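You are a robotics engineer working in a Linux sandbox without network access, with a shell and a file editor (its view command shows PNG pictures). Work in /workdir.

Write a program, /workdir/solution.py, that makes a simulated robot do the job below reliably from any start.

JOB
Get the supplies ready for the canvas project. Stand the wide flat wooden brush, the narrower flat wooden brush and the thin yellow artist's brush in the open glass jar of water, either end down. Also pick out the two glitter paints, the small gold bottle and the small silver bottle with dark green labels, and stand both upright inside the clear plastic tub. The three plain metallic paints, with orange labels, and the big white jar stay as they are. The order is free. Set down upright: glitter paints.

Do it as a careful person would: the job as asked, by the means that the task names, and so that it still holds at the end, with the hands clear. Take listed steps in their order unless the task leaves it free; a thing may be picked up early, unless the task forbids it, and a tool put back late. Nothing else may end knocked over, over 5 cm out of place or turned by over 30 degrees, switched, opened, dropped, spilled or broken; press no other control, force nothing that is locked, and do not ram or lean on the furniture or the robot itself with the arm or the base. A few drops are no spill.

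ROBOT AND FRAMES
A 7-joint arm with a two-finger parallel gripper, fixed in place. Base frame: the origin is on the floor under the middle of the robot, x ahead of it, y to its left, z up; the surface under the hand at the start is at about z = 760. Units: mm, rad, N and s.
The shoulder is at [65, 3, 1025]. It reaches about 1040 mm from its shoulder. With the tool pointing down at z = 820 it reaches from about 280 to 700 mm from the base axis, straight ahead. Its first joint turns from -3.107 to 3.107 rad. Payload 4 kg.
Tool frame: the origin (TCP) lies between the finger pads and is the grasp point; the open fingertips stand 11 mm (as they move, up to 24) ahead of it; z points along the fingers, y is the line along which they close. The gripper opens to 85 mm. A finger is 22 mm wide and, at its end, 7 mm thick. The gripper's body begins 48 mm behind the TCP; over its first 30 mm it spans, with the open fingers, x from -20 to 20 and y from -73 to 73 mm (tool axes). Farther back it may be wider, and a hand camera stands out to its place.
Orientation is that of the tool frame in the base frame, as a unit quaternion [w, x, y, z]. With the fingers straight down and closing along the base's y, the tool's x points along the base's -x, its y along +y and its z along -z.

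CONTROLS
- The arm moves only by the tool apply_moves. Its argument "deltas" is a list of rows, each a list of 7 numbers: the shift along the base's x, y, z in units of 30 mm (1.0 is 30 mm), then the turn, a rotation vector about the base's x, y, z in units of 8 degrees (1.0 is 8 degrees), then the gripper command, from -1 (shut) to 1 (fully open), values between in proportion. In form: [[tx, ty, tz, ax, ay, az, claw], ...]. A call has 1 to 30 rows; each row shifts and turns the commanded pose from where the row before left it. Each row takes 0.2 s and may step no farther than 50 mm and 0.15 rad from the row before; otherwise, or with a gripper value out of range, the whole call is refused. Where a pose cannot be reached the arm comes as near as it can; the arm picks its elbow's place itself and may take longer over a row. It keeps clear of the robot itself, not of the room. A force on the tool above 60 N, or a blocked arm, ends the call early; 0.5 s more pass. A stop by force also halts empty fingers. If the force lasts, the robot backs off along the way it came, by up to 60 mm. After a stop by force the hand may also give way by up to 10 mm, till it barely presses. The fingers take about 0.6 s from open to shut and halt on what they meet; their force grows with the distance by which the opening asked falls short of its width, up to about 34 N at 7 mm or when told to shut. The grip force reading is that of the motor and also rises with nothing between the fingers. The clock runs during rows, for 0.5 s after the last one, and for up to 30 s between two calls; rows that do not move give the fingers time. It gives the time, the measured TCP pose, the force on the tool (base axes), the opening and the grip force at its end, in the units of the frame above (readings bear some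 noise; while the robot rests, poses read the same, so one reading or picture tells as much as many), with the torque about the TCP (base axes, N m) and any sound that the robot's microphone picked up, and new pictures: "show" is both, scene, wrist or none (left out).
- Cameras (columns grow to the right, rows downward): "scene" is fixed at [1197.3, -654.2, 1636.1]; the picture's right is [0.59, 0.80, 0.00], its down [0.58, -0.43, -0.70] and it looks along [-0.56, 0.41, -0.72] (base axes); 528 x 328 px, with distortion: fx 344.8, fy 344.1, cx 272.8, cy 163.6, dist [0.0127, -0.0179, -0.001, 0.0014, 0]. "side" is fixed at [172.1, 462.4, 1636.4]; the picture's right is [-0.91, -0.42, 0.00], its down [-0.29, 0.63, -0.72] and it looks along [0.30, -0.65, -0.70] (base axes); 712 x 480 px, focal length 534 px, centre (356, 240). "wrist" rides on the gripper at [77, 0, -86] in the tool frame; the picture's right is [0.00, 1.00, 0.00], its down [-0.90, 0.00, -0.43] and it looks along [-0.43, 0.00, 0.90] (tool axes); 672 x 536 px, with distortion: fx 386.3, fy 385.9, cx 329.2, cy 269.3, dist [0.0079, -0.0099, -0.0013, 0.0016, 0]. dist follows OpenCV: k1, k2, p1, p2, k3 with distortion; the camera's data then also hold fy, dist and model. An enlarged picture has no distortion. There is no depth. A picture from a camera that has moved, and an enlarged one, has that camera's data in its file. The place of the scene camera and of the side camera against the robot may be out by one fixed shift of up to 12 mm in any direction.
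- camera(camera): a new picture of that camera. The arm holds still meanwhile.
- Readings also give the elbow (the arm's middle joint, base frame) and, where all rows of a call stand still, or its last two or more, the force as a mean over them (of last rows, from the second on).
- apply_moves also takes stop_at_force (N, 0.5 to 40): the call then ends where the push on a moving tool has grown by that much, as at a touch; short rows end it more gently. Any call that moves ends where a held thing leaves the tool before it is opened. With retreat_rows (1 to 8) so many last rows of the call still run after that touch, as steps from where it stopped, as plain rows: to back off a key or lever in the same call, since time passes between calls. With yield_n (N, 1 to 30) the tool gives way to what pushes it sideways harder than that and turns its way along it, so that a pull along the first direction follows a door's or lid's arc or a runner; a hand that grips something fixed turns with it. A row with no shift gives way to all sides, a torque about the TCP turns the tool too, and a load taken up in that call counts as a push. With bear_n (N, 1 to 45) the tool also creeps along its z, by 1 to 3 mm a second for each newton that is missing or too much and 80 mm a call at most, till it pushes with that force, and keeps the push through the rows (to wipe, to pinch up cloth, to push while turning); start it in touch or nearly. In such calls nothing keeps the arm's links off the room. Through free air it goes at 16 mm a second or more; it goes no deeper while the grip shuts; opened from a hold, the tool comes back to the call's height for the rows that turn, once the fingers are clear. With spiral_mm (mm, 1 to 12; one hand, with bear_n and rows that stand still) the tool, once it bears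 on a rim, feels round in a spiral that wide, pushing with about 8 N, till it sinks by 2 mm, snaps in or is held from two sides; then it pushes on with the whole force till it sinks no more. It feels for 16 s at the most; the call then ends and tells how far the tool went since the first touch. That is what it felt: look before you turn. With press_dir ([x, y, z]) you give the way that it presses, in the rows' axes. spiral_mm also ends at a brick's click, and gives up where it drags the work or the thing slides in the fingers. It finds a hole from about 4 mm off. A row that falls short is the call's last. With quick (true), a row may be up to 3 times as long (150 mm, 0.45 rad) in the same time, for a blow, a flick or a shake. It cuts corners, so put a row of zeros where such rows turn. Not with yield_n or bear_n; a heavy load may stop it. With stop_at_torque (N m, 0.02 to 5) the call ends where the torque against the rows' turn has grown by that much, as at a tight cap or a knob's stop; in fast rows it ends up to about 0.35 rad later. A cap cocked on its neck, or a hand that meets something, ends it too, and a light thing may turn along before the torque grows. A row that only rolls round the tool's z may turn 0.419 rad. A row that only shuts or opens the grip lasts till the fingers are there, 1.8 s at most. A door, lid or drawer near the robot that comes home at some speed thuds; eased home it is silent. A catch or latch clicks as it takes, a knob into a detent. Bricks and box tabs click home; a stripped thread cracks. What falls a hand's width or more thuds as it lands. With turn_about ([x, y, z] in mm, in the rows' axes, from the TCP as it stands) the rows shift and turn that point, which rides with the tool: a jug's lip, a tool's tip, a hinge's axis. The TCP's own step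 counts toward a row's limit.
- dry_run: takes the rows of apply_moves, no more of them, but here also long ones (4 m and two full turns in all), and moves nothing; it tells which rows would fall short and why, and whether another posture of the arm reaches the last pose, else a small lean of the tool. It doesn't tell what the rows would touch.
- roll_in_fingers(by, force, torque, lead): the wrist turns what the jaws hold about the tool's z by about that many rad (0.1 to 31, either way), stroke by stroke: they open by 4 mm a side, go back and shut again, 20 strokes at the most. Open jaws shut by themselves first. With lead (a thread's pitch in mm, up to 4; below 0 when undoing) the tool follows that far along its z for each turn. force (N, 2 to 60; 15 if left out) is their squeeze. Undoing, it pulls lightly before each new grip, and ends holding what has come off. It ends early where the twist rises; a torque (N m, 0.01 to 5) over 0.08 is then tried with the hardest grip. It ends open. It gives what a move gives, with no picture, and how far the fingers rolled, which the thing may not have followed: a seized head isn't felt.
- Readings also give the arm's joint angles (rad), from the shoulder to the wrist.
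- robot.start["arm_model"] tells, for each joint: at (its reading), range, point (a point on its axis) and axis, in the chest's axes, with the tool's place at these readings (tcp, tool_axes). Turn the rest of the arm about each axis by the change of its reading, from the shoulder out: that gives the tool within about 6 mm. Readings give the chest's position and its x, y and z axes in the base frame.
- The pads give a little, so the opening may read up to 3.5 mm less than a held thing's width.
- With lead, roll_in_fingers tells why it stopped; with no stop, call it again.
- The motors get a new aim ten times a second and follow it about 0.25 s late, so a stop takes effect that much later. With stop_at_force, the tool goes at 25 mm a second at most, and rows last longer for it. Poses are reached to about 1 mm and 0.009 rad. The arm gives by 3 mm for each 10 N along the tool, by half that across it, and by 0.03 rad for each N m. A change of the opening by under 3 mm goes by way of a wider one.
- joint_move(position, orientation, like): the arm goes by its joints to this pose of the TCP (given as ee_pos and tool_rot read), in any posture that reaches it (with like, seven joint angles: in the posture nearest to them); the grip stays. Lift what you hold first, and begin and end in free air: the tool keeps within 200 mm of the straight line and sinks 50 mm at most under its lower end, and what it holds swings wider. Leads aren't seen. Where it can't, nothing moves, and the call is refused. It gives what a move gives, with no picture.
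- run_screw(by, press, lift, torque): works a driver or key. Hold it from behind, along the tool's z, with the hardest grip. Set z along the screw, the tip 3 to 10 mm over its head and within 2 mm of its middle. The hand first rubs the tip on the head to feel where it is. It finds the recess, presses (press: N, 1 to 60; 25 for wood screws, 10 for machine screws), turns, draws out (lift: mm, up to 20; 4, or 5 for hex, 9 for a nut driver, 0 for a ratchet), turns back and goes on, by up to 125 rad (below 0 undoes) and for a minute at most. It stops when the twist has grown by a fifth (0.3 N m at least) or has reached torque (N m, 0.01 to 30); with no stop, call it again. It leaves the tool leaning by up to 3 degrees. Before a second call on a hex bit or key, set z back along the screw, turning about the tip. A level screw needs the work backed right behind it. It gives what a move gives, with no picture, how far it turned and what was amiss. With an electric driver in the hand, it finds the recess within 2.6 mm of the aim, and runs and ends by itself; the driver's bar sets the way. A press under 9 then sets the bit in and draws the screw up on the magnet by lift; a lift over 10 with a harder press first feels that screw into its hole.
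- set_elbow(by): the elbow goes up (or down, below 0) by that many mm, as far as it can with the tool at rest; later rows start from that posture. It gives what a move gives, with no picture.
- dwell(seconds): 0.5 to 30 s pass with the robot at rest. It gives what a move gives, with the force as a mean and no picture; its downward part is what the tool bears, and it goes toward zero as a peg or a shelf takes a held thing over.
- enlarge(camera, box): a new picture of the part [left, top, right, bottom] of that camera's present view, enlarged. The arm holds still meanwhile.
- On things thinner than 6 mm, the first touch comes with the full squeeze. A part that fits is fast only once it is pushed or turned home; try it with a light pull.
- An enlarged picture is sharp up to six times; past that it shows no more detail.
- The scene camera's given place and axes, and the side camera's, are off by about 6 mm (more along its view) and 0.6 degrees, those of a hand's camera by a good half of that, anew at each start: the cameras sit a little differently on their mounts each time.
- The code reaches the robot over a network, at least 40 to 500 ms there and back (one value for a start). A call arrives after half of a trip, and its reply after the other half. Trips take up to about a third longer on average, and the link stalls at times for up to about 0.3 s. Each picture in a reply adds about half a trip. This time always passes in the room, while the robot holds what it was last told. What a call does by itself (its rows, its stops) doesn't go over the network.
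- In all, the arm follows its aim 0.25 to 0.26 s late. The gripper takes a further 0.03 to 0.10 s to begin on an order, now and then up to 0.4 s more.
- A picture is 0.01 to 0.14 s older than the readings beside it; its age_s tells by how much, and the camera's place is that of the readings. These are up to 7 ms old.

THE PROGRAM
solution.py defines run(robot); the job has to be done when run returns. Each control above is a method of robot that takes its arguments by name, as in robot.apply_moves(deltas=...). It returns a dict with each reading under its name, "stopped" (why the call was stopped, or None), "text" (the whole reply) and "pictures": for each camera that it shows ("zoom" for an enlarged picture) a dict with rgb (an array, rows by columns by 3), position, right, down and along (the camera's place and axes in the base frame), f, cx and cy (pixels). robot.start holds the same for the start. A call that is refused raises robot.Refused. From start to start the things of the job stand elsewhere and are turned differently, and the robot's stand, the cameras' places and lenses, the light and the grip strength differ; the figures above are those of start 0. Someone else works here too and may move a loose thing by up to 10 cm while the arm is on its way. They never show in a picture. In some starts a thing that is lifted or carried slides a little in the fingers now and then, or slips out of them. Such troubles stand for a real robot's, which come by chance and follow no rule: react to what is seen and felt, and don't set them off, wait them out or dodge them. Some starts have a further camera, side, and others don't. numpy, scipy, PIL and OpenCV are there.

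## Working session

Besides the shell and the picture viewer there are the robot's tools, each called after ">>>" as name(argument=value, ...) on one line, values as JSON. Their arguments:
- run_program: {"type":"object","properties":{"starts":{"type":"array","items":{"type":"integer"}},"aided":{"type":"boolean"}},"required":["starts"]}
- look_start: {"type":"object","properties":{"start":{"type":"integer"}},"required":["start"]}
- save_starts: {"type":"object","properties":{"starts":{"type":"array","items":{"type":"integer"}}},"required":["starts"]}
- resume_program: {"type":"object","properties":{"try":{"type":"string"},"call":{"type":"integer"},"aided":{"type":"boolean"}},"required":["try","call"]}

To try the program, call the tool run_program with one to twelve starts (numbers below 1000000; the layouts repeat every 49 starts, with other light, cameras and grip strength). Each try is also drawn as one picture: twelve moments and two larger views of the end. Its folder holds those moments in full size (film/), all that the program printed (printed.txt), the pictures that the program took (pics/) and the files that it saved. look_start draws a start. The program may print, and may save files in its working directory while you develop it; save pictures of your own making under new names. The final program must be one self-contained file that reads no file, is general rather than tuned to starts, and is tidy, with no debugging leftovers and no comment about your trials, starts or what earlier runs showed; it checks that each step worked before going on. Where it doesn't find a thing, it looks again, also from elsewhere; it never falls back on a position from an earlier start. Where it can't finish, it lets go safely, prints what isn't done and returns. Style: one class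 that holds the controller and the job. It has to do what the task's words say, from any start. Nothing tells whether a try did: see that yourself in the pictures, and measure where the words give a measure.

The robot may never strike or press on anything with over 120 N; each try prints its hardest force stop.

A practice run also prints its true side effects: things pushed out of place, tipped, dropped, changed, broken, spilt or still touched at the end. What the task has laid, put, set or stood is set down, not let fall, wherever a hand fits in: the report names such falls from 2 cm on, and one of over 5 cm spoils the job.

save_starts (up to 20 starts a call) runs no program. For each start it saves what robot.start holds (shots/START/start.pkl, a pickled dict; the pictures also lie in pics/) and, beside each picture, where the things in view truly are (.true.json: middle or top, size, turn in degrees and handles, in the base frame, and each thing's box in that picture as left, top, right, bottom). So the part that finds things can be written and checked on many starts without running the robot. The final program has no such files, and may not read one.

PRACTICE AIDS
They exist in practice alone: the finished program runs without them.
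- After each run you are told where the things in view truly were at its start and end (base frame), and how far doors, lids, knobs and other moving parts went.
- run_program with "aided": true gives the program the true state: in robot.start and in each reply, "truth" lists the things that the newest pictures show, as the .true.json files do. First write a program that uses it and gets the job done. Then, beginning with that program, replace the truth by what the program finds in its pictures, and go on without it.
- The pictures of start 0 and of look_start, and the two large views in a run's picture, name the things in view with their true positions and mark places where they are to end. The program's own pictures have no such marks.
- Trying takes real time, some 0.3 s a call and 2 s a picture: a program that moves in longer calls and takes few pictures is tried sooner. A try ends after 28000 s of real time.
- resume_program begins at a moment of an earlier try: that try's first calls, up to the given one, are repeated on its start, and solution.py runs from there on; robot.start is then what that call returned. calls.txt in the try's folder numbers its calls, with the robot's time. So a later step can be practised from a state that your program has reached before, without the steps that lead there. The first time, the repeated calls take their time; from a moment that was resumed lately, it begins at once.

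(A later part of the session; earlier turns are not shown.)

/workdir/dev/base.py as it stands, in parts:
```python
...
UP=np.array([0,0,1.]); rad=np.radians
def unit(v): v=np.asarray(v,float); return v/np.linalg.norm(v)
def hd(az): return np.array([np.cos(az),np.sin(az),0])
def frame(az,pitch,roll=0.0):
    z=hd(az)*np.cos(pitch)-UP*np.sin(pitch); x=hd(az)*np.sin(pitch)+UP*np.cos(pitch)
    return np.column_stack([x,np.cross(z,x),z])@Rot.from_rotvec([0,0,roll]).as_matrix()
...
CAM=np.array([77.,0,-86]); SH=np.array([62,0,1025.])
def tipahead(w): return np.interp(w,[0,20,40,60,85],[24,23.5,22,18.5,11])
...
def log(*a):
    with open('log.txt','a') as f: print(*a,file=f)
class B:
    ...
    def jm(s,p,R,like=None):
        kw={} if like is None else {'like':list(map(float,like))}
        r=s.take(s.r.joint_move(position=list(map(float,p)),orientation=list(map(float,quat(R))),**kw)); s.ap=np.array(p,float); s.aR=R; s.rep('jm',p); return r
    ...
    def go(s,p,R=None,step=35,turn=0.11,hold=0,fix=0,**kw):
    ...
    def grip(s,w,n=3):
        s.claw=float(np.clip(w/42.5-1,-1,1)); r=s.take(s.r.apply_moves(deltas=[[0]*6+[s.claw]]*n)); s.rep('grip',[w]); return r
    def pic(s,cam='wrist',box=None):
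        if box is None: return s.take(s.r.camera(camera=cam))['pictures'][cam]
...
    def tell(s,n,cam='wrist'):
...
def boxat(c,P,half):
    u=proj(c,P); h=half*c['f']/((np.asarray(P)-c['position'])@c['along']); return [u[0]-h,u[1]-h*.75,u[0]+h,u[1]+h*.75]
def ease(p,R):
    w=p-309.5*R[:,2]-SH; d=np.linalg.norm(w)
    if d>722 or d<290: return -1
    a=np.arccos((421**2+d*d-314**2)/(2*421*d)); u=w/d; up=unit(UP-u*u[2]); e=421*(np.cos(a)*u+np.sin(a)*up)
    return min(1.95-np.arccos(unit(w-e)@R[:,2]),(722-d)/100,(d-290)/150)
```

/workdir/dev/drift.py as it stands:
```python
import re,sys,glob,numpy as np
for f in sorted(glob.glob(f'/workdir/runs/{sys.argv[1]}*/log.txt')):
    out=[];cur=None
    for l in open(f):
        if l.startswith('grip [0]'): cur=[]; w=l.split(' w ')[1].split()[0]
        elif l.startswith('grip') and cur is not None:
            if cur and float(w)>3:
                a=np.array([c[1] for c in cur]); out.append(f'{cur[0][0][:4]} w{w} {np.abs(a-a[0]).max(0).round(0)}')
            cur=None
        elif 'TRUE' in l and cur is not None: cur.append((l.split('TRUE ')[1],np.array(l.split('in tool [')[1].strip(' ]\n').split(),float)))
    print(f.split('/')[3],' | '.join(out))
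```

View /workdir/dev/a.png

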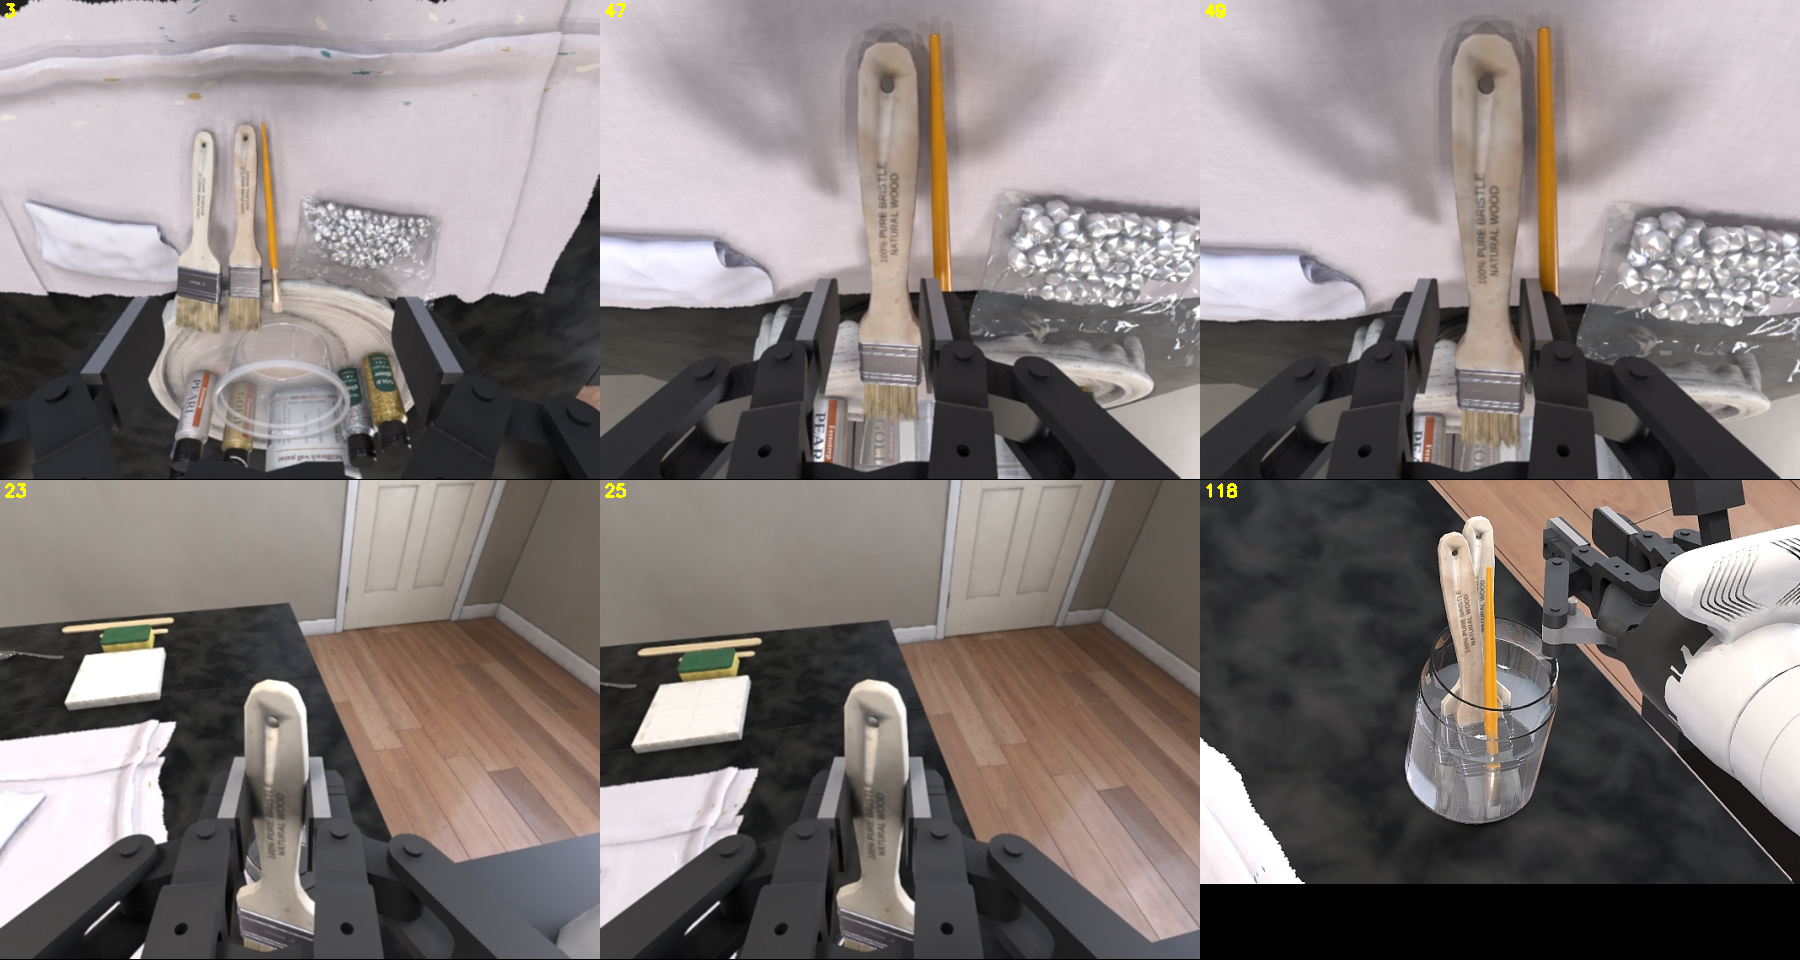

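```bash
cd /workdir
cat > dev/exp3.py <<'E'
def aim(eye,target,az=None,roll=0.0):
    d=unit(np.asarray(target,float)-eye); R=frame(np.arctan2(d[1],d[0]) if az is None else az,np.arcsin(-d[2]),roll)@Rot.from_rotvec([0,rad(25.4),0]).as_matrix()
    return np.asarray(eye,float)-R@CAM,R
def hand(w):
    t=tipahead(w); P=[]
    for sg in (1,-1):
        for z,o,x in [(t,7,11),(t-10,7,11),(t-19,9,11),(t-28,17,12),(t-38,21,14),(t-50,26,20),(t-62,30,20)]:
            P+=[(a,sg*(w/2+c),z) for a in (-x,0,x) for c in (0,o/2,o)]
    for z in (-48,-63,-78): P+=[(a,c,z) for a in (-20,20) for c in np.linspace(-68,68,13)]
    for z in (-80,-100,-130,-160): P+=[(42*np.cos(a),42*np.sin(a),z) for a in np.arange(0,6.28,0.35)]
    return np.array(P)
def clear(P,obs):
    m=1e9
    for c,r,h in obs: m=min(m,np.maximum(np.linalg.norm(P[:,:2]-c[:2],axis=1)-r,P[:,2]-h).min())
    return m
def run(robot):
    b=B(robot); log(robot.start['joint angles'])
    st=np.array(b.T['round display stand']['centre']); az=np.arctan2(st[1],st[0]); f,l=hd(az),hd(az+np.pi/2); s0=st*[1,1,0]
    jar=np.array(b.T['rinsing jar']['centre']); ja=np.arctan2(jar[1],jar[0])
    def shot(tag,eye,target,az=None,zoom=None):
        b.go(*aim(eye,target,az)); c=b.pic(); log('SHOT',tag); out={'tag':tag,'pic':c,'p':b.p,'R':b.R,'w':b.last['width'],'T':dict(b.T)}
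        if zoom is not None: out['zoom']=b.pic('wrist',boxat(c,*zoom))
        shots.append(out)
    shots=[]
    b.jm(*aim(f*560+UP*1250,f*561+UP*760,az),[az,0.1,0,1.3,0,1.3,0])
    shot('over',f*560+UP*1250,f*561+UP*760,az)
    j0=jar*[1,1,0]
    shot('jar0',j0+hd(ja)*20+UP*1130,j0+hd(ja)*21+UP*800,ja); shot('jar1',j0+hd(ja+1.57)*130+UP*1130,j0+UP*800,ja-1.0)
    shot('br0',s0-f*250-l*90+UP*1060,s0-f*249-l*90+UP*760,az); shot('br1',s0-f*230+l*30+UP*1060,s0-f*229+l*30+UP*760,az)
    shot('st0',s0-f*140+l*150+UP*1130,s0-f*10+l*30+UP*860,az-0.5,(s0+UP*870,190)); shot('st1',s0-f*90+UP*1170,s0-f*10+UP*860,az,(s0+UP*870,190)); shot('st2',s0-f*140-l*150+UP*1130,s0-f*10-l*30+UP*860,az+0.5,(s0+UP*870,190))
    pickle.dump(shots,open('shots.pkl','wb'))
    yaw0=rad(b.T['round display stand']['yaw']+90); Y=Rot.from_rotvec(UP*yaw0).as_matrix()
    for k,n in enumerate(['silver glitter paint bottle','gold glitter paint bottle']):
      for attempt in range(3):
        b.held=''
        b.go(f*760+UP*1050,frame(az,rad(45)))
        t=b.tell(n); c=np.array(t['centre'])
        if t['tilt']>20: break
        tub=np.array(b.T['clear mixing tub']['centre'])
        obs=[(s0+Y@[57,26,0],62,958),(tub,71,888)]
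        for o in [s0+Y@[7,-56,0],s0+Y@[-18,-102,0],s0+Y@[30,-110,0],np.array(b.T[['gold','silver'][k]+' glitter paint bottle']['centre'])]: obs+=[(o,17.5,893),(o,14.5,922)]
        g=c+UP*43; best=(-1e9,)
        for d in range(-70,71,10):
          for pitch in range(30,71,5):
            R=frame(np.arctan2(c[1],c[0])+rad(d),rad(pitch)); tcp=g-R[:,2]*13
            if ease(tcp+UP*90,R)<0.07: continue
            cl=clear(tcp+hand(38)@R.T,obs); sc=min(cl,8)+pitch*0.03-abs(d)*0.02
            if sc>best[0]: best=(sc,cl,d,pitch,R,tcp)
        _,cl,d,pitch,R,tcp=best; log('plan',cl,d,pitch)
        b.grip(38); b.go(tcp+UP*90,R); b.tell(n); b.go(tcp+UP*35,R,step=10); t2=b.tell(n)
        if np.linalg.norm(np.array(t2['centre'])-t['centre'])>2: b.go(b.p+UP*60); continue
        b.go(tcp,R,step=5,stop_at_force=3); b.held=n; b.grip(0); b.tell(n); b.go(tcp+UP*85,R,step=15); b.tell(n)
        if b.last['width']<3: continue
        tub=np.array(b.T['clear mixing tub']['centre']); g2=tub+f*[22,-22][k]; g2[2]=g[2]
        R2=frame(az,rad(pitch)); b.go(g2-R2[:,2]*13+UP*85,R2,step=15); b.tell(n)
        if b.last['width']<3: continue
        g2[:2]+=(np.array(b.T['clear mixing tub']['centre'])-tub)[:2]; b.go(g2-R2[:,2]*13+UP*85)
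        b.go(g2-R2[:,2]*13+UP*18,R2,step=10,stop_at_force=4)
        if not b.last['stopped']: b.go(g2-R2[:,2]*13-UP*10,R2,step=3,stop_at_force=2)
        b.tell(n); b.grip(40); b.held=''; b.go(b.p+UP*80); b.tell(n); break
    home=f*600+UP*1040; Rh=frame(az,rad(80),np.pi)
    b.go(home,frame(az,rad(80))); b.go(home,frame(az,rad(80),-1.6)); b.go(home,Rh)
    for k,(n,width,L,s,op) in enumerate([('wide chip brush',20,97,-50,32),('narrow chip brush',20,97,-50,32),('yellow artist brush',7,90,-45,26)]):
      for attempt in range(3):
        b.held=''
        t=b.tell(n); y=rad(t['yaw']); pit=rad(26) if t['centre'][2]>790 else 0; a=hd(y)*np.cos(pit)+UP*np.sin(pit); left=hd(y+np.pi/2)
        if abs((y-az+np.pi)%(2*np.pi)-np.pi)>1: break
        R=frame(y,rad(58 if pit else 75),np.pi); g=np.array(t['centre'])+a*s
        if k==1 and attempt==0:
            top=np.array(t['centre'])-a*35-left*2-R[:,2]*28
            b.grip(0); b.go(top-R[:,2]*60,R); b.go(top-R[:,2]*8,R,step=10); b.go(top+R[:,2]*6,R,step=2,stop_at_force=1.5); b.held=n
            b.go(b.ap-left*14,step=2,bear_n=3); b.go(b.p-R[:,2]*70); b.grip(32); b.tell(n); b.tell('yellow artist brush'); continue
        depth=tipahead(width)-(11 if pit else 2); tcp=g-R[:,2]*depth
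        b.grip(op); b.go(tcp-R[:,2]*60+UP*40,R); b.tell(n); b.go(tcp-R[:,2]*25,R,step=10); t2=b.tell(n)
        if np.linalg.norm(np.array(t2['centre'])-t['centre'])>2: b.go(b.p+UP*80); continue
        b.go(tcp,R,step=4,stop_at_force=3)
        b.held=n; b.grip(0); t=b.tell(n)
        foot=(np.array(t['centre'])+a*L-b.p)@b.R
        b.go(b.p+UP*60,step=15); b.tell(n)
        if b.last['width']>3: b.go(f*520+UP*1060); b.tell(n)
        if b.last['width']<3: b.go(home,Rh); continue
        jar=np.array(b.T['rinsing jar']['centre']); ja=np.arctan2(jar[1],jar[0])
        lean=rad(14); pitch=rad(32 if pit else 15)-pit+lean
        opts=[(ease(jar+UP*95,frame(ja+d,pitch)),ja+d) for d in rad(np.arange(-100,1,10))]
        u=max(opts)[1]; R=frame(u,pitch); off=[-10,-18,-22][k]
        tip=np.array([jar[0],jar[1],765])+hd(u)*off; hover=tip-R@foot+UP*140
        b.go(hover-hd(u)*70+UP*10,frame(u,rad(60))); b.tell(n)
        if b.last['width']<3: b.go(home,Rh); continue
        b.go(hover-hd(u)*50,R); b.tell(n,'scene'); b.tell(n)
        if b.last['width']<3: b.go(home,Rh); continue
        jar2=np.array(b.T['rinsing jar']['centre']); tip[:2]+=(jar2-jar)[:2]
        b.go(tip-R@foot+UP*140,R); b.go(tip-R@foot+UP*20,R,step=8,stop_at_force=2)
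        if not b.last['stopped']: b.go(tip-R@foot-UP*12,R,step=3,stop_at_force=2)
        b.tell(n); b.grip(width+14); b.held=''; b.go(b.p-R[:,2]*70,step=15); b.go(b.p+UP*130); b.grip(85); b.tell(n)
        j0=jar2*[1,1,0]; shot('in%d'%k,j0-hd(u)*90+UP*1140,j0+UP*860,u); shot('in%db'%k,j0-hd(u)*60+hd(u+1.57)*110+UP*1140,j0+UP*860,u-0.6); b.tell('rinsing jar')
        b.go(home+UP*30,Rh); break
    pickle.dump(shots,open('shots.pkl','wb'))
E
cat dev/base.py dev/exp3.py > solution.py
```

```text
(no output)
```

>>> run_program(starts=[51], aided=true)

```text
start 51: the program ran to its end; ended at 215 s after 174 calls; force stops 0; side effects: silver glitter tipped; art brush was dropped, not set down; narrow brush was dropped, not set down; picture: runs/009_start51/film.png
truly, at the start (base frame, mm): wide chip brush middle [686.0, -32.0, 803.0], turned -10.0 degrees; rinsing jar middle [310.0, -271.0, 817.0], turned -60.0 degrees; round display stand middle [904.0, 34.0, 794.0], turned -90.0 degrees; narrow chip brush middle [682.0, 12.0, 806.0], turned -6.0 degrees; yellow artist brush middle [675.0, 36.0, 802.0], turned 0.0 degrees; gold glitter paint bottle middle [1003.0, -35.0, 867.0], turned 67.0 degrees; clear mixing tub middle [843.0, 33.0, 854.0], turned -90.0 degrees; silver glitter paint bottle middle [851.0, 147.0, 867.0], turned -51.0 degrees; drop cloth middle [643.0, 9.0, 763.0]; zip bag middle [723.0, 132.0, 789.0]; silver glitter paint flip lid middle [851.0, 147.0, 919.0], turned to -0.0 degrees (shut 0.0, open 150.0)
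truly, at the end (base frame, mm): wide chip brush middle [255.0, -77.0, 764.0], turned 64.0 degrees; rinsing jar middle [310.0, -271.0, 817.0], turned -60.0 degrees; round display stand middle [904.0, 34.0, 794.0], turned -90.0 degrees; narrow chip brush middle [388.0, -163.0, 764.0], turned 28.0 degrees; yellow artist brush middle [400.0, -150.0, 771.0], turned 51.0 degrees; gold glitter paint bottle middle [818.0, 32.0, 871.0], turned 52.0 degrees; clear mixing tub middle [838.0, 38.0, 854.0], turned -95.0 degrees; silver glitter paint bottle middle [833.0, 64.0, 868.0], turned -51.0 degrees; gold glitter paint flip lid middle [819.0, 32.0, 923.0], turned to -0.0 degrees (shut 0.0, open 150.0); silver glitter paint flip lid middle [802.0, 85.0, 905.0], turned to -0.0 degrees (shut 0.0, open 150.0); black bottle cap middle [818.0, 32.0, 912.0], turned 52.0 degrees; black bottle cap middle [809.0, 81.0, 897.0], turned -51.0 degrees; drop cloth middle [643.0, 9.0, 763.0]; zip bag middle [723.0, 132.0, 789.0]; pearl paint flip lid middle [885.0, -68.0, 919.0], turned to -0.0 degrees (shut 0.0, open 150.0); black bottle cap middle [886.0, -68.0, 908.0], turned -86.0 degrees
truly, parts that move: silver glitter paint flip lid turns from 0 (shut) to 150 (open) degrees: -0 at the start, -0 to -0 on the way, -0 at the end; pearl paint flip lid turns from 0 (shut) to 150 (open) degrees: -0 at the start, -0 to -0 on the way, -0 at the end; gold paint flip lid turns from 0 (shut) to 150 (open) degrees: -0 at the start, -0 to -0 on the way, -0 at the end; silver paint flip lid turns from 0 (shut) to 150 (open) degrees: -0 at the start, -0 to -0 on the way, -0 at the end; gold glitter paint flip lid turns from 0 (shut) to 150 (open) degrees: -0 at the start, -0 to -0 on the way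, -0 at the end
```

```bash
cd /workdir; python3 dev/drift.py 009; grep -h "plan\|out of\|MOVED\|held thing" runs/009*/log.txt | cut -c1-260; grep -A9 "TRUE narrow" runs/009*/log.txt | head -11 | sed 's/stopped in row/STOP/'| cut -c1-150
```

```text
009_start51 silv w27.9 [0. 0. 1.] | gold w27.9 [1. 0. 1.] | wide w22.2 [1. 1. 1.] | narr w22.1 [1. 1. 1.] | yell w5.7 [0. 1. 1.]
plan 16.86133507393724 0 60
plan -2.117381666867452 20 30
go [ 337.7 -222.9 1062.2] -> [52.1 69.2 -2.7] q [-1.1  0.9 -1.9  1.7  1.   2.   3.1] w 22.2 g 39.9 F [-0.1, 0.7, -1.3] t 115.9  [('out of reach, approached as far as the arm can', 'row 11 (row 11: joint 6, 7 at its end (1 is at the shoulder); short by 5.0 mm a
go [ 327.4 -240.  1052.2] -> [61.2 86.6  6.8] q [-1.1  0.9 -1.9  1.7  1.   2.   3.1] w 22.2 g 39.6 F [-0.1, -0.2, -0.2] t 117.1  [('out of reach, approached as far as the arm can', 'row 1 (row 1: joint 6, 7 at its end (1 is at the shoulder); short by 9.0 mm an
go [ 301.5 -282.8 1052.2] -> [ 85.7 128.5   5.8] q [-1.1  0.9 -1.9  1.7  1.   2.1  3.1] w 22.2 g 39.7 F [-0.7, -0.6, -0.2] t 118.6  [('out of reach, approached as far as the arm can', 'row 1 (row 1: joint 6, 7 at its end (1 is at the shoulder); short by 14.0 m
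go [ 301.5 -282.8  932.2] -> [ 81.  124.8 119.8] q [-1.1  0.9 -1.9  1.7  1.   2.1  3.1] w 22.2 g 40.3 F [0.9, 0.8, 0.7] t 119.9  [('out of reach, approached as far as the arm can', 'row 2 (row 2: joint 6, 7 at its end (1 is at the shoulder); short by 8.0 mm an
go [ 301.5 -282.8  900.2] -> [ 76.8 121.1 144.5] q [-1.   0.9 -1.9  1.7  1.   2.1  3.1] w 22.2 g 40.4 F [-0.4, -0.3, -1.2] t 121.4  [('out of reach, approached as far as the arm can', 'row 4 (row 4: joint 6, 7 at its end (1 is at the shoulder); short by 3.0 mm
go [ 412.6 -105.4 1198.4] -> [  -1.1    0.6 -119.2] q [-0.9  0.8 -1.7  1.5  0.9  2.   3.1] w 33.9 g 0.1 F [0.0, 0.7, -1.0] t 125.8  [('out of reach, approached as far as the arm can', 'row 1 (row 1: joint 6, 7 at its end (1 is at the shoulder); short by 22.0 m
go [ 355.1 -196.4 1024.6] -> [54.7 90.3 52.3] q [-0.9  0.8 -1.7  1.6  0.9  2.   3.1] w 85.0 g 0.0 F [0.4, -0.9, 1.2] t 128.7  [('out of reach, approached as far as the arm can', 'row 1 (row 1: joint 6, 7 at its end (1 is at the shoulder); short by 21.0 mm and 
go [ 421.1 -283.  1025.6] -> [-12.  174.8  49.6] q [-0.9  0.8 -1.7  1.6  0.9  2.   3.1] w 85.0 g 0.1 F [0.8, 0.1, -1.4] t 129.9  [('out of reach, approached as far as the arm can', 'row 1 (row 1: joint 6, 7 at its end (1 is at the shoulder); short by 29.0 mm a
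go [ 346.6 -209.3 1063.8] -> [49.1 67.5 -1.4] q [-1.   0.9 -1.9  1.6  1.   2.   3.1] w 22.1 g 39.8 F [-0.4, 0.3, 0.1] t 163.1  [('out of reach, approached as far as the arm can', 'row 11 (row 11: joint 6, 7 at its end (1 is at the shoulder); short by 21.0 mm a
go [ 336.3 -226.4 1053.8] -> [58.  83.5  7.8] q [-1.   0.9 -1.9  1.6  1.   2.1  3.1] w 22.1 g 39.8 F [-0.6, 0.1, -0.4] t 164.3  [('out of reach, approached as far as the arm can', 'row 1 (row 1: joint 6, 7 at its end (1 is at the shoulder); short by 10.0 mm an
go [ 310.4 -269.2 1053.8] -> [ 82.7 126.1   7.2] q [-1.   0.9 -1.9  1.7  1.   2.1  3.1] w 22.1 g 40.2 F [-1.1, 0.3, -0.5] t 165.8  [('out of reach, approached as far as the arm can', 'row 1 (row 1: joint 6, 7 at its end (1 is at the shoulder); short by 14.0 mm
go [ 310.4 -269.2  933.8] -> [ 78.4 122.9 120.3] q [-1.   0.9 -1.9  1.7  1.   2.   3.1] w 22.1 g 39.8 F [1.1, -0.2, -0.1] t 167.0  [('out of reach, approached as far as the arm can', 'row 2 (row 2: joint 6, 7 at its end (1 is at the shoulder); short by 8.0 mm 
go [ 310.4 -269.2  901.8] -> [ 73.1 117.4 142. ] q [-1.   0.9 -1.9  1.7  1.   2.1  3.1] w 22.1 g 39.7 F [-0.7, -0.3, 0.4] t 168.7  [('out of reach, approached as far as the arm can', 'row 5 (row 5: joint 6, 7 at its end (1 is at the shoulder); short by 3.0 mm 
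go [ 417.3  -94.7 1197.6] -> [  -0.4    0.9 -120.7] q [-0.8  0.8 -1.7  1.5  0.9  2.1  3.1] w 34.1 g 0.0 F [-0.2, 0.8, 0.5] t 173.1  [('out of reach, approached as far as the arm can', 'row 1 (row 1: joint 6, 7 at its end (1 is at the shoulder); short by 23.0 m
go [ 355.1 -196.4 1024.6] -> [ 59.6 100.9  50.2] q [-0.8  0.8 -1.7  1.5  0.9  2.1  3.1] w 85.0 g 0.1 F [0.4, 0.8, -0.2] t 176.0  [('out of reach, approached as far as the arm can', 'row 1 (row 1: joint 6, 7 at its end (1 is at the shoulder); short by 22.0 mm a
go [ 421.1 -283.  1025.6] -> [ -7.4 184.4  47.3] q [-0.8  0.8 -1.7  1.5  0.9  2.1  3.1] w 85.0 g 0.1 F [-0.2, 0.0, 0.2] t 177.2  [('out of reach, approached as far as the arm can', 'row 1 (row 1: joint 6, 7 at its end (1 is at the shoulder); short by 29.0 mm a
go [ 346.8 -211.2 1050.3] -> [48.7 66.8  1.3] q [-1.   1.  -2.   1.7  1.   2.   3.1] w 5.7 g 37.3 F [0.1, 0.3, 0.1] t 198.2  [('out of reach, approached as far as the arm can', 'row 11 (row 11: joint 6, 7 at its end (1 is at the shoulder); short by 20.0 mm and
go [ 336.5 -228.3 1040.3] -> [58.1 84.1 11.5] q [-1.   1.  -1.9  1.7  1.   2.1  3.1] w 5.7 g 37.5 F [-0.2, -0.3, -0.9] t 199.4  [('out of reach, approached as far as the arm can', 'row 1 (row 1: joint 6, 7 at its end (1 is at the shoulder); short by 9.0 mm and
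go [ 310.6 -271.1 1040.3] -> [ 81.8 126.   10.5] q [-1.   1.  -1.9  1.7  1.   2.1  3.1] w 5.7 g 37.5 F [-0.3, 0.3, -0.3] t 200.9  [('out of reach, approached as far as the arm can', 'row 1 (row 1: joint 6, 7 at its end (1 is at the shoulder); short by 14.0 mm 
go [ 310.6 -271.1  920.3] -> [ 78.3 122.1 123.7] q [-1.   0.9 -1.9  1.7  1.   2.1  3.1] w 5.7 g 37.5 F [-0.2, 0.3, -1.0] t 202.1  [('out of reach, approached as far as the arm can', 'row 2 (row 2: joint 6, 7 at its end (1 is at the shoulder); short by 8.0 mm a
go [ 310.6 -271.1  888.3] -> [ 73.4 116.5 144.9] q [-1.   1.  -1.9  1.7  1.   2.1  3.1] w 5.7 g 37.4 F [-0.2, 0.5, 0.1] t 203.8  [('out of reach, approached as far as the arm can', 'row 5 (row 5: joint 6, 7 at its end (1 is at the shoulder); short by 4.0 mm an
go [ 417.   -97.4 1187.3] -> [  -0.4    1.4 -118.3] q [-0.8  0.8 -1.7  1.6  0.9  2.1  3.1] w 20.9 g 0.0 F [-0.7, 0.9, -0.2] t 208.2  [('out of reach, approached as far as the arm can', 'row 1 (row 1: joint 6, 7 at its end (1 is at the shoulder); short by 21.0 
go [ 355.1 -196.4 1024.6] -> [59.4 98.5 42.1] q [-0.8  0.8 -1.7  1.6  0.9  2.1  3.1] w 85.5 g 0.0 F [0.4, -0.2, 1.2] t 211.2  [('out of reach, approached as far as the arm can', 'row 1 (row 1: joint 6, 7 at its end (1 is at the shoulder); short by 22.0 mm and 
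go [ 421.1 -283.  1025.6] -> [ -7.6 182.1  38.9] q [-0.8  0.8 -1.7  1.6  0.9  2.1  3.1] w 85.5 g 0.0 F [1.0, -0.7, 0.1] t 212.4  [('out of reach, approached as far as the arm can', 'row 1 (row 1: joint 6, 7 at its end (1 is at the shoulder); short by 28.0 mm a
   TRUE narrow chip brush [681.0, 13.0, 806.0] -7.0 26 [759.0, 854.0] in tool [-35.4 -11.6 272.2]
grip [0] ->  q [-0.6  0.9 -1.6  1.2  1.   1.7  2.5] w 0.0 g 32.5 F [-0.2, -0.9, 1.1] t 135.2  
go [603.2  20.5 865.3] -> [ 0.8  1.2 -0.5] q [-0.6  0.9 -1.2  2.   1.7  1.   1.5] w 0.0 g 32.3 F [0.6, -0.3, -0.5] t 137.1  
go [630.6  17.2 821.2] -> [ 0.8 -0.5 -0.6] q [-0.6  1.  -1.1  1.9  1.8  0.9  1.5] w 0.0 g 31.6 F [-0.3, -0.2, 0.7] t 139.2  
go [638.   16.3 809.3] -> [-2.2  0.4  5.5] q [-0.6  1.1 -1.1  1.9  1.8  0.9  1.5] w 0.0 g 31.6 F [-0.1, 0.3, 0.0] t 141.1 STOP 6: the force on the too
go [634.1   2.8 814.8] -> [ 1.  -0.7 -2.4] q [-0.6  1.1 -1.1  1.9  1.8  0.9  1.5] w 0.0 g 32.5 F [0.8, -0.3, 2.3] t 143.2  
go [598.3   6.6 871.8] -> [-0.4  0.6 -2.6] q [-0.7  0.9 -1.2  2.   1.7  0.9  1.6] w 0.0 g 32.4 F [-0.1, -0.9, -0.1] t 144.3  
grip [32] ->  q [-0.7  0.9 -1.2  2.   1.7  0.9  1.6] w 32.0 g 0.1 F [0.1, 0.8, -0.6] t 146.0  
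   TRUE narrow chip brush [680.0, 5.0, 806.0] -5.0 27 [758.0, 853.0] in tool [-35.8   8.3  96.5]
   TRUE yellow artist brush [674.0, 36.0, 802.0] 0.0 26 [759.0, 845.0] in tool [-25.4  38.3  94.6]
   TRUE narrow chip brush [680.0, 5.0, 806.0] -5.0 27 [758.0, 853.0] in tool [-35.8   8.3  96.5]
```

```bash
cd /workdir; grep -n "glitter\|plan" runs/009*/log.txt | cut -c1-110 | sed -n 7,16p; ls runs/009*/film; ls runs/009*/pics | grep png | tr '\n' ' ' | sed 's/.png//g; s/_wrist//g' | cut -c1-260
```

```text
33:   TRUE silver glitter paint bottle [865.0, 35.0, 951.0] -59.0 1 [905.0, 998.0] in tool [-20.3   0.8  50.7]
37:   TRUE silver glitter paint bottle [865.0, 35.0, 871.0] -59.0 0 [825.0, 917.0] in tool [-20.1   0.7  50.1]
40:   TRUE silver glitter paint bottle [865.0, 35.0, 871.0] -59.0 0 [825.0, 917.0] in tool [-59.8   1.2 118.8]
42:   TRUE gold glitter paint bottle [1003.0, -35.0, 867.0] 67.0 0 [821.0, 913.0] in tool [ 41.9  72.5 299.3]
43:plan -2.117381666867452 20 30
46:   TRUE gold glitter paint bottle [1003.0, -35.0, 867.0] 67.0 0 [821.0, 913.0] in tool [-115.1    0.9   80.
48:   TRUE gold glitter paint bottle [1003.0, -35.0, 867.0] 67.0 0 [821.0, 913.0] in tool [-67.1  -0.8  51.4]
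51:   TRUE gold glitter paint bottle [1003.0, -35.0, 867.0] 67.0 0 [821.0, 913.0] in tool [-45.5   0.1  39.5]
53:   TRUE gold glitter paint bottle [1003.0, -35.0, 942.0] 68.0 0 [896.0, 988.0] in tool [-45.7   0.5  40.1]
55:   TRUE gold glitter paint bottle [822.0, 31.0, 943.0] 52.0 0 [897.0, 989.0] in tool [-46.3  -0.1  39.8]
00_0s.png
01_23s.png
02_41s.png
03_55s.png
04_72s.png
05_91s.png
06_110s.png
07_125s.png
08_149s.png
09_164s.png
10_195s.png
11_215s.png
000_scene 000_side 000 004 006 009 011 014 016 017_zoom 019 021_zoom 023 024_zoom 027 030 033 036 039 041 046 050 052 056 058 062 064 067 072 075 081 084 087 090 093 095 097 100_scene 101 105 111 113 115 116 119 128 129 130 134 136 139 142 144 146 148_scene 14
```

```bash
cd /workdir; ls; ls dev runs; cat dev/base.py
```

```text
dev
pics
runs
shots
solution.py
start0
dev:
a.png
b.png
base.py
common.py
drift.py
exp3.py
sh.py

runs:
002_start1
004_start0
005_start0
006_start1
007_start1
007_start2
007_start3
007_start4
007_start5
007_start6
007_start7
007_start8
008_start11
008_start12
008_start26
008_start9
009_start51
import numpy as np, cv2, pickle
from scipy.spatial.transform import Rotation as Rot
UP=np.array([0,0,1.]); rad=np.radians
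def unit(v): v=np.asarray(v,float); return v/np.linalg.norm(v)
def hd(az): return np.array([np.cos(az),np.sin(az),0])
def frame(az,pitch,roll=0.0):
    z=hd(az)*np.cos(pitch)-UP*np.sin(pitch); x=hd(az)*np.sin(pitch)+UP*np.cos(pitch)
    return np.column_stack([x,np.cross(z,x),z])@Rot.from_rotvec([0,0,roll]).as_matrix()
def quat(R):
    q=Rot.from_matrix(R).as_quat(); return [q[3],q[0],q[1],q[2]]
def mat(q): return Rot.from_quat([q[1],q[2],q[3],q[0]]).as_matrix()
CAM=np.array([77.,0,-86]); SH=np.array([62,0,1025.])
def tipahead(w): return np.interp(w,[0,20,40,60,85],[24,23.5,22,18.5,11])
KNOWN={'stopped','clock','ee_pos','tool_rot','wrist_force','moment','width','grip_force','joint angles','elbow','chest position','chest axes','pictures','truth','mean force',"joints allow a turn about the tool's z of"}
def log(*a):
    with open('log.txt','a') as f: print(*a,file=f)
class B:
    def __init__(s,robot):
        s.r=robot; s.T={}; s.take(robot.start); s.claw=1.0; s.n=0; s.ap=s.p.copy(); s.aR=s.R.copy()
    def take(s,r):
        if 'ee_pos' in r: s.last=r; s.p=np.array(r['ee_pos'],float); s.R=mat(r['tool_rot'])
        for t in r.get('truth') or []:
            o=s.T.get(t['name'])
            if o and 'pictures' in r and r['pictures'] and t['name']!=getattr(s,'held','') and 'cap' not in t['name'] and 'lid' not in t['name'] and np.linalg.norm(np.array(o['centre'])-t['centre'])>6: log('!!! MOVED',t['name'],o['centre'],t['centre'],o.get('yaw'),t.get('yaw'),t.get('tilt'),'tcp',s.p)
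            s.T[t['name']]=t
        return r
    def jm(s,p,R,like=None):
        kw={} if like is None else {'like':list(map(float,like))}
        r=s.take(s.r.joint_move(position=list(map(float,p)),orientation=list(map(float,quat(R))),**kw)); s.ap=np.array(p,float); s.aR=R; s.rep('jm',p); return r
    def rep(s,tag,p):
        r=s.last; log(tag,np.round(p,1),'->',np.round(s.p-p,1) if len(p)==3 else '','q',np.round(r['joint angles'],1),'w',r['width'],'g',r['grip_force'],'F',r['wrist_force'],'t',r['clock'],(r['stopped'] or '')[:110],[ (k,v) for k,v in r.items() if k not in KNOWN and k!='text'] or '')
    def go(s,p,R=None,step=35,turn=0.11,hold=0,fix=0,**kw):
        p=np.asarray(p,float); R=s.aR if R is None else R
        d=p-s.ap; w=Rot.from_matrix(R@s.aR.T).as_rotvec()
        n=int(max(1,np.ceil(np.linalg.norm(d)/step),np.ceil(np.linalg.norm(w)/turn)))
        rows=[list(d/n/30)+list(w/n/np.radians(8))+[s.claw]]*n+[[0]*6+[s.claw]]*hold
        for i in range(0,len(rows),30):
            r=s.take(s.r.apply_moves(deltas=rows[i:i+30],**kw))
            if r['stopped'] or any('out of reach' in k for k in r): break
        s.ap,s.aR=(s.p.copy(),s.R.copy()) if r['stopped'] or any('out of reach' in k for k in r) else (p,R)
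        s.rep('go',p)
        return r
    def grip(s,w,n=3):
        s.claw=float(np.clip(w/42.5-1,-1,1)); r=s.take(s.r.apply_moves(deltas=[[0]*6+[s.claw]]*n)); s.rep('grip',[w]); return r
    def pic(s,cam='wrist',box=None):
        if box is None: return s.take(s.r.camera(camera=cam))['pictures'][cam]
        return s.take(s.r.enlarge(camera=cam,box=[int(np.clip(b,0,m)) for b,m in zip(box,s.r.start['pictures'][cam]['rgb'].shape[1::-1]*2)]))['pictures']['zoom']
    def tell(s,n,cam='wrist'):
        s.pic(cam); t=s.T[n]; log('   TRUE',n,t['centre'],t['yaw'],t['tilt'],t['foot_top_z'],'in tool',np.round((np.array(t['centre'])-s.p)@s.R,1)); return t
def proj(c,P):
    d=np.asarray(P,float)-c['position']; z=d@c['along']
    return np.stack([c['cx']+c['f']*(d@c['right'])/z,c['cy']+c.get('fy',c['f'])*(d@c['down'])/z],-1)
def boxat(c,P,half):
    u=proj(c,P); h=half*c['f']/((np.asarray(P)-c['position'])@c['along']); return [u[0]-h,u[1]-h*.75,u[0]+h,u[1]+h*.75]
def ease(p,R):
    w=p-309.5*R[:,2]-SH; d=np.linalg.norm(w)
    if d>722 or d<290: return -1
    a=np.arccos((421**2+d*d-314**2)/(2*421*d)); u=w/d; up=unit(UP-u*u[2]); e=421*(np.cos(a)*u+np.sin(a)*up)
    return min(1.95-np.arccos(unit(w-e)@R[:,2]),(722-d)/100,(d-290)/150)
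```

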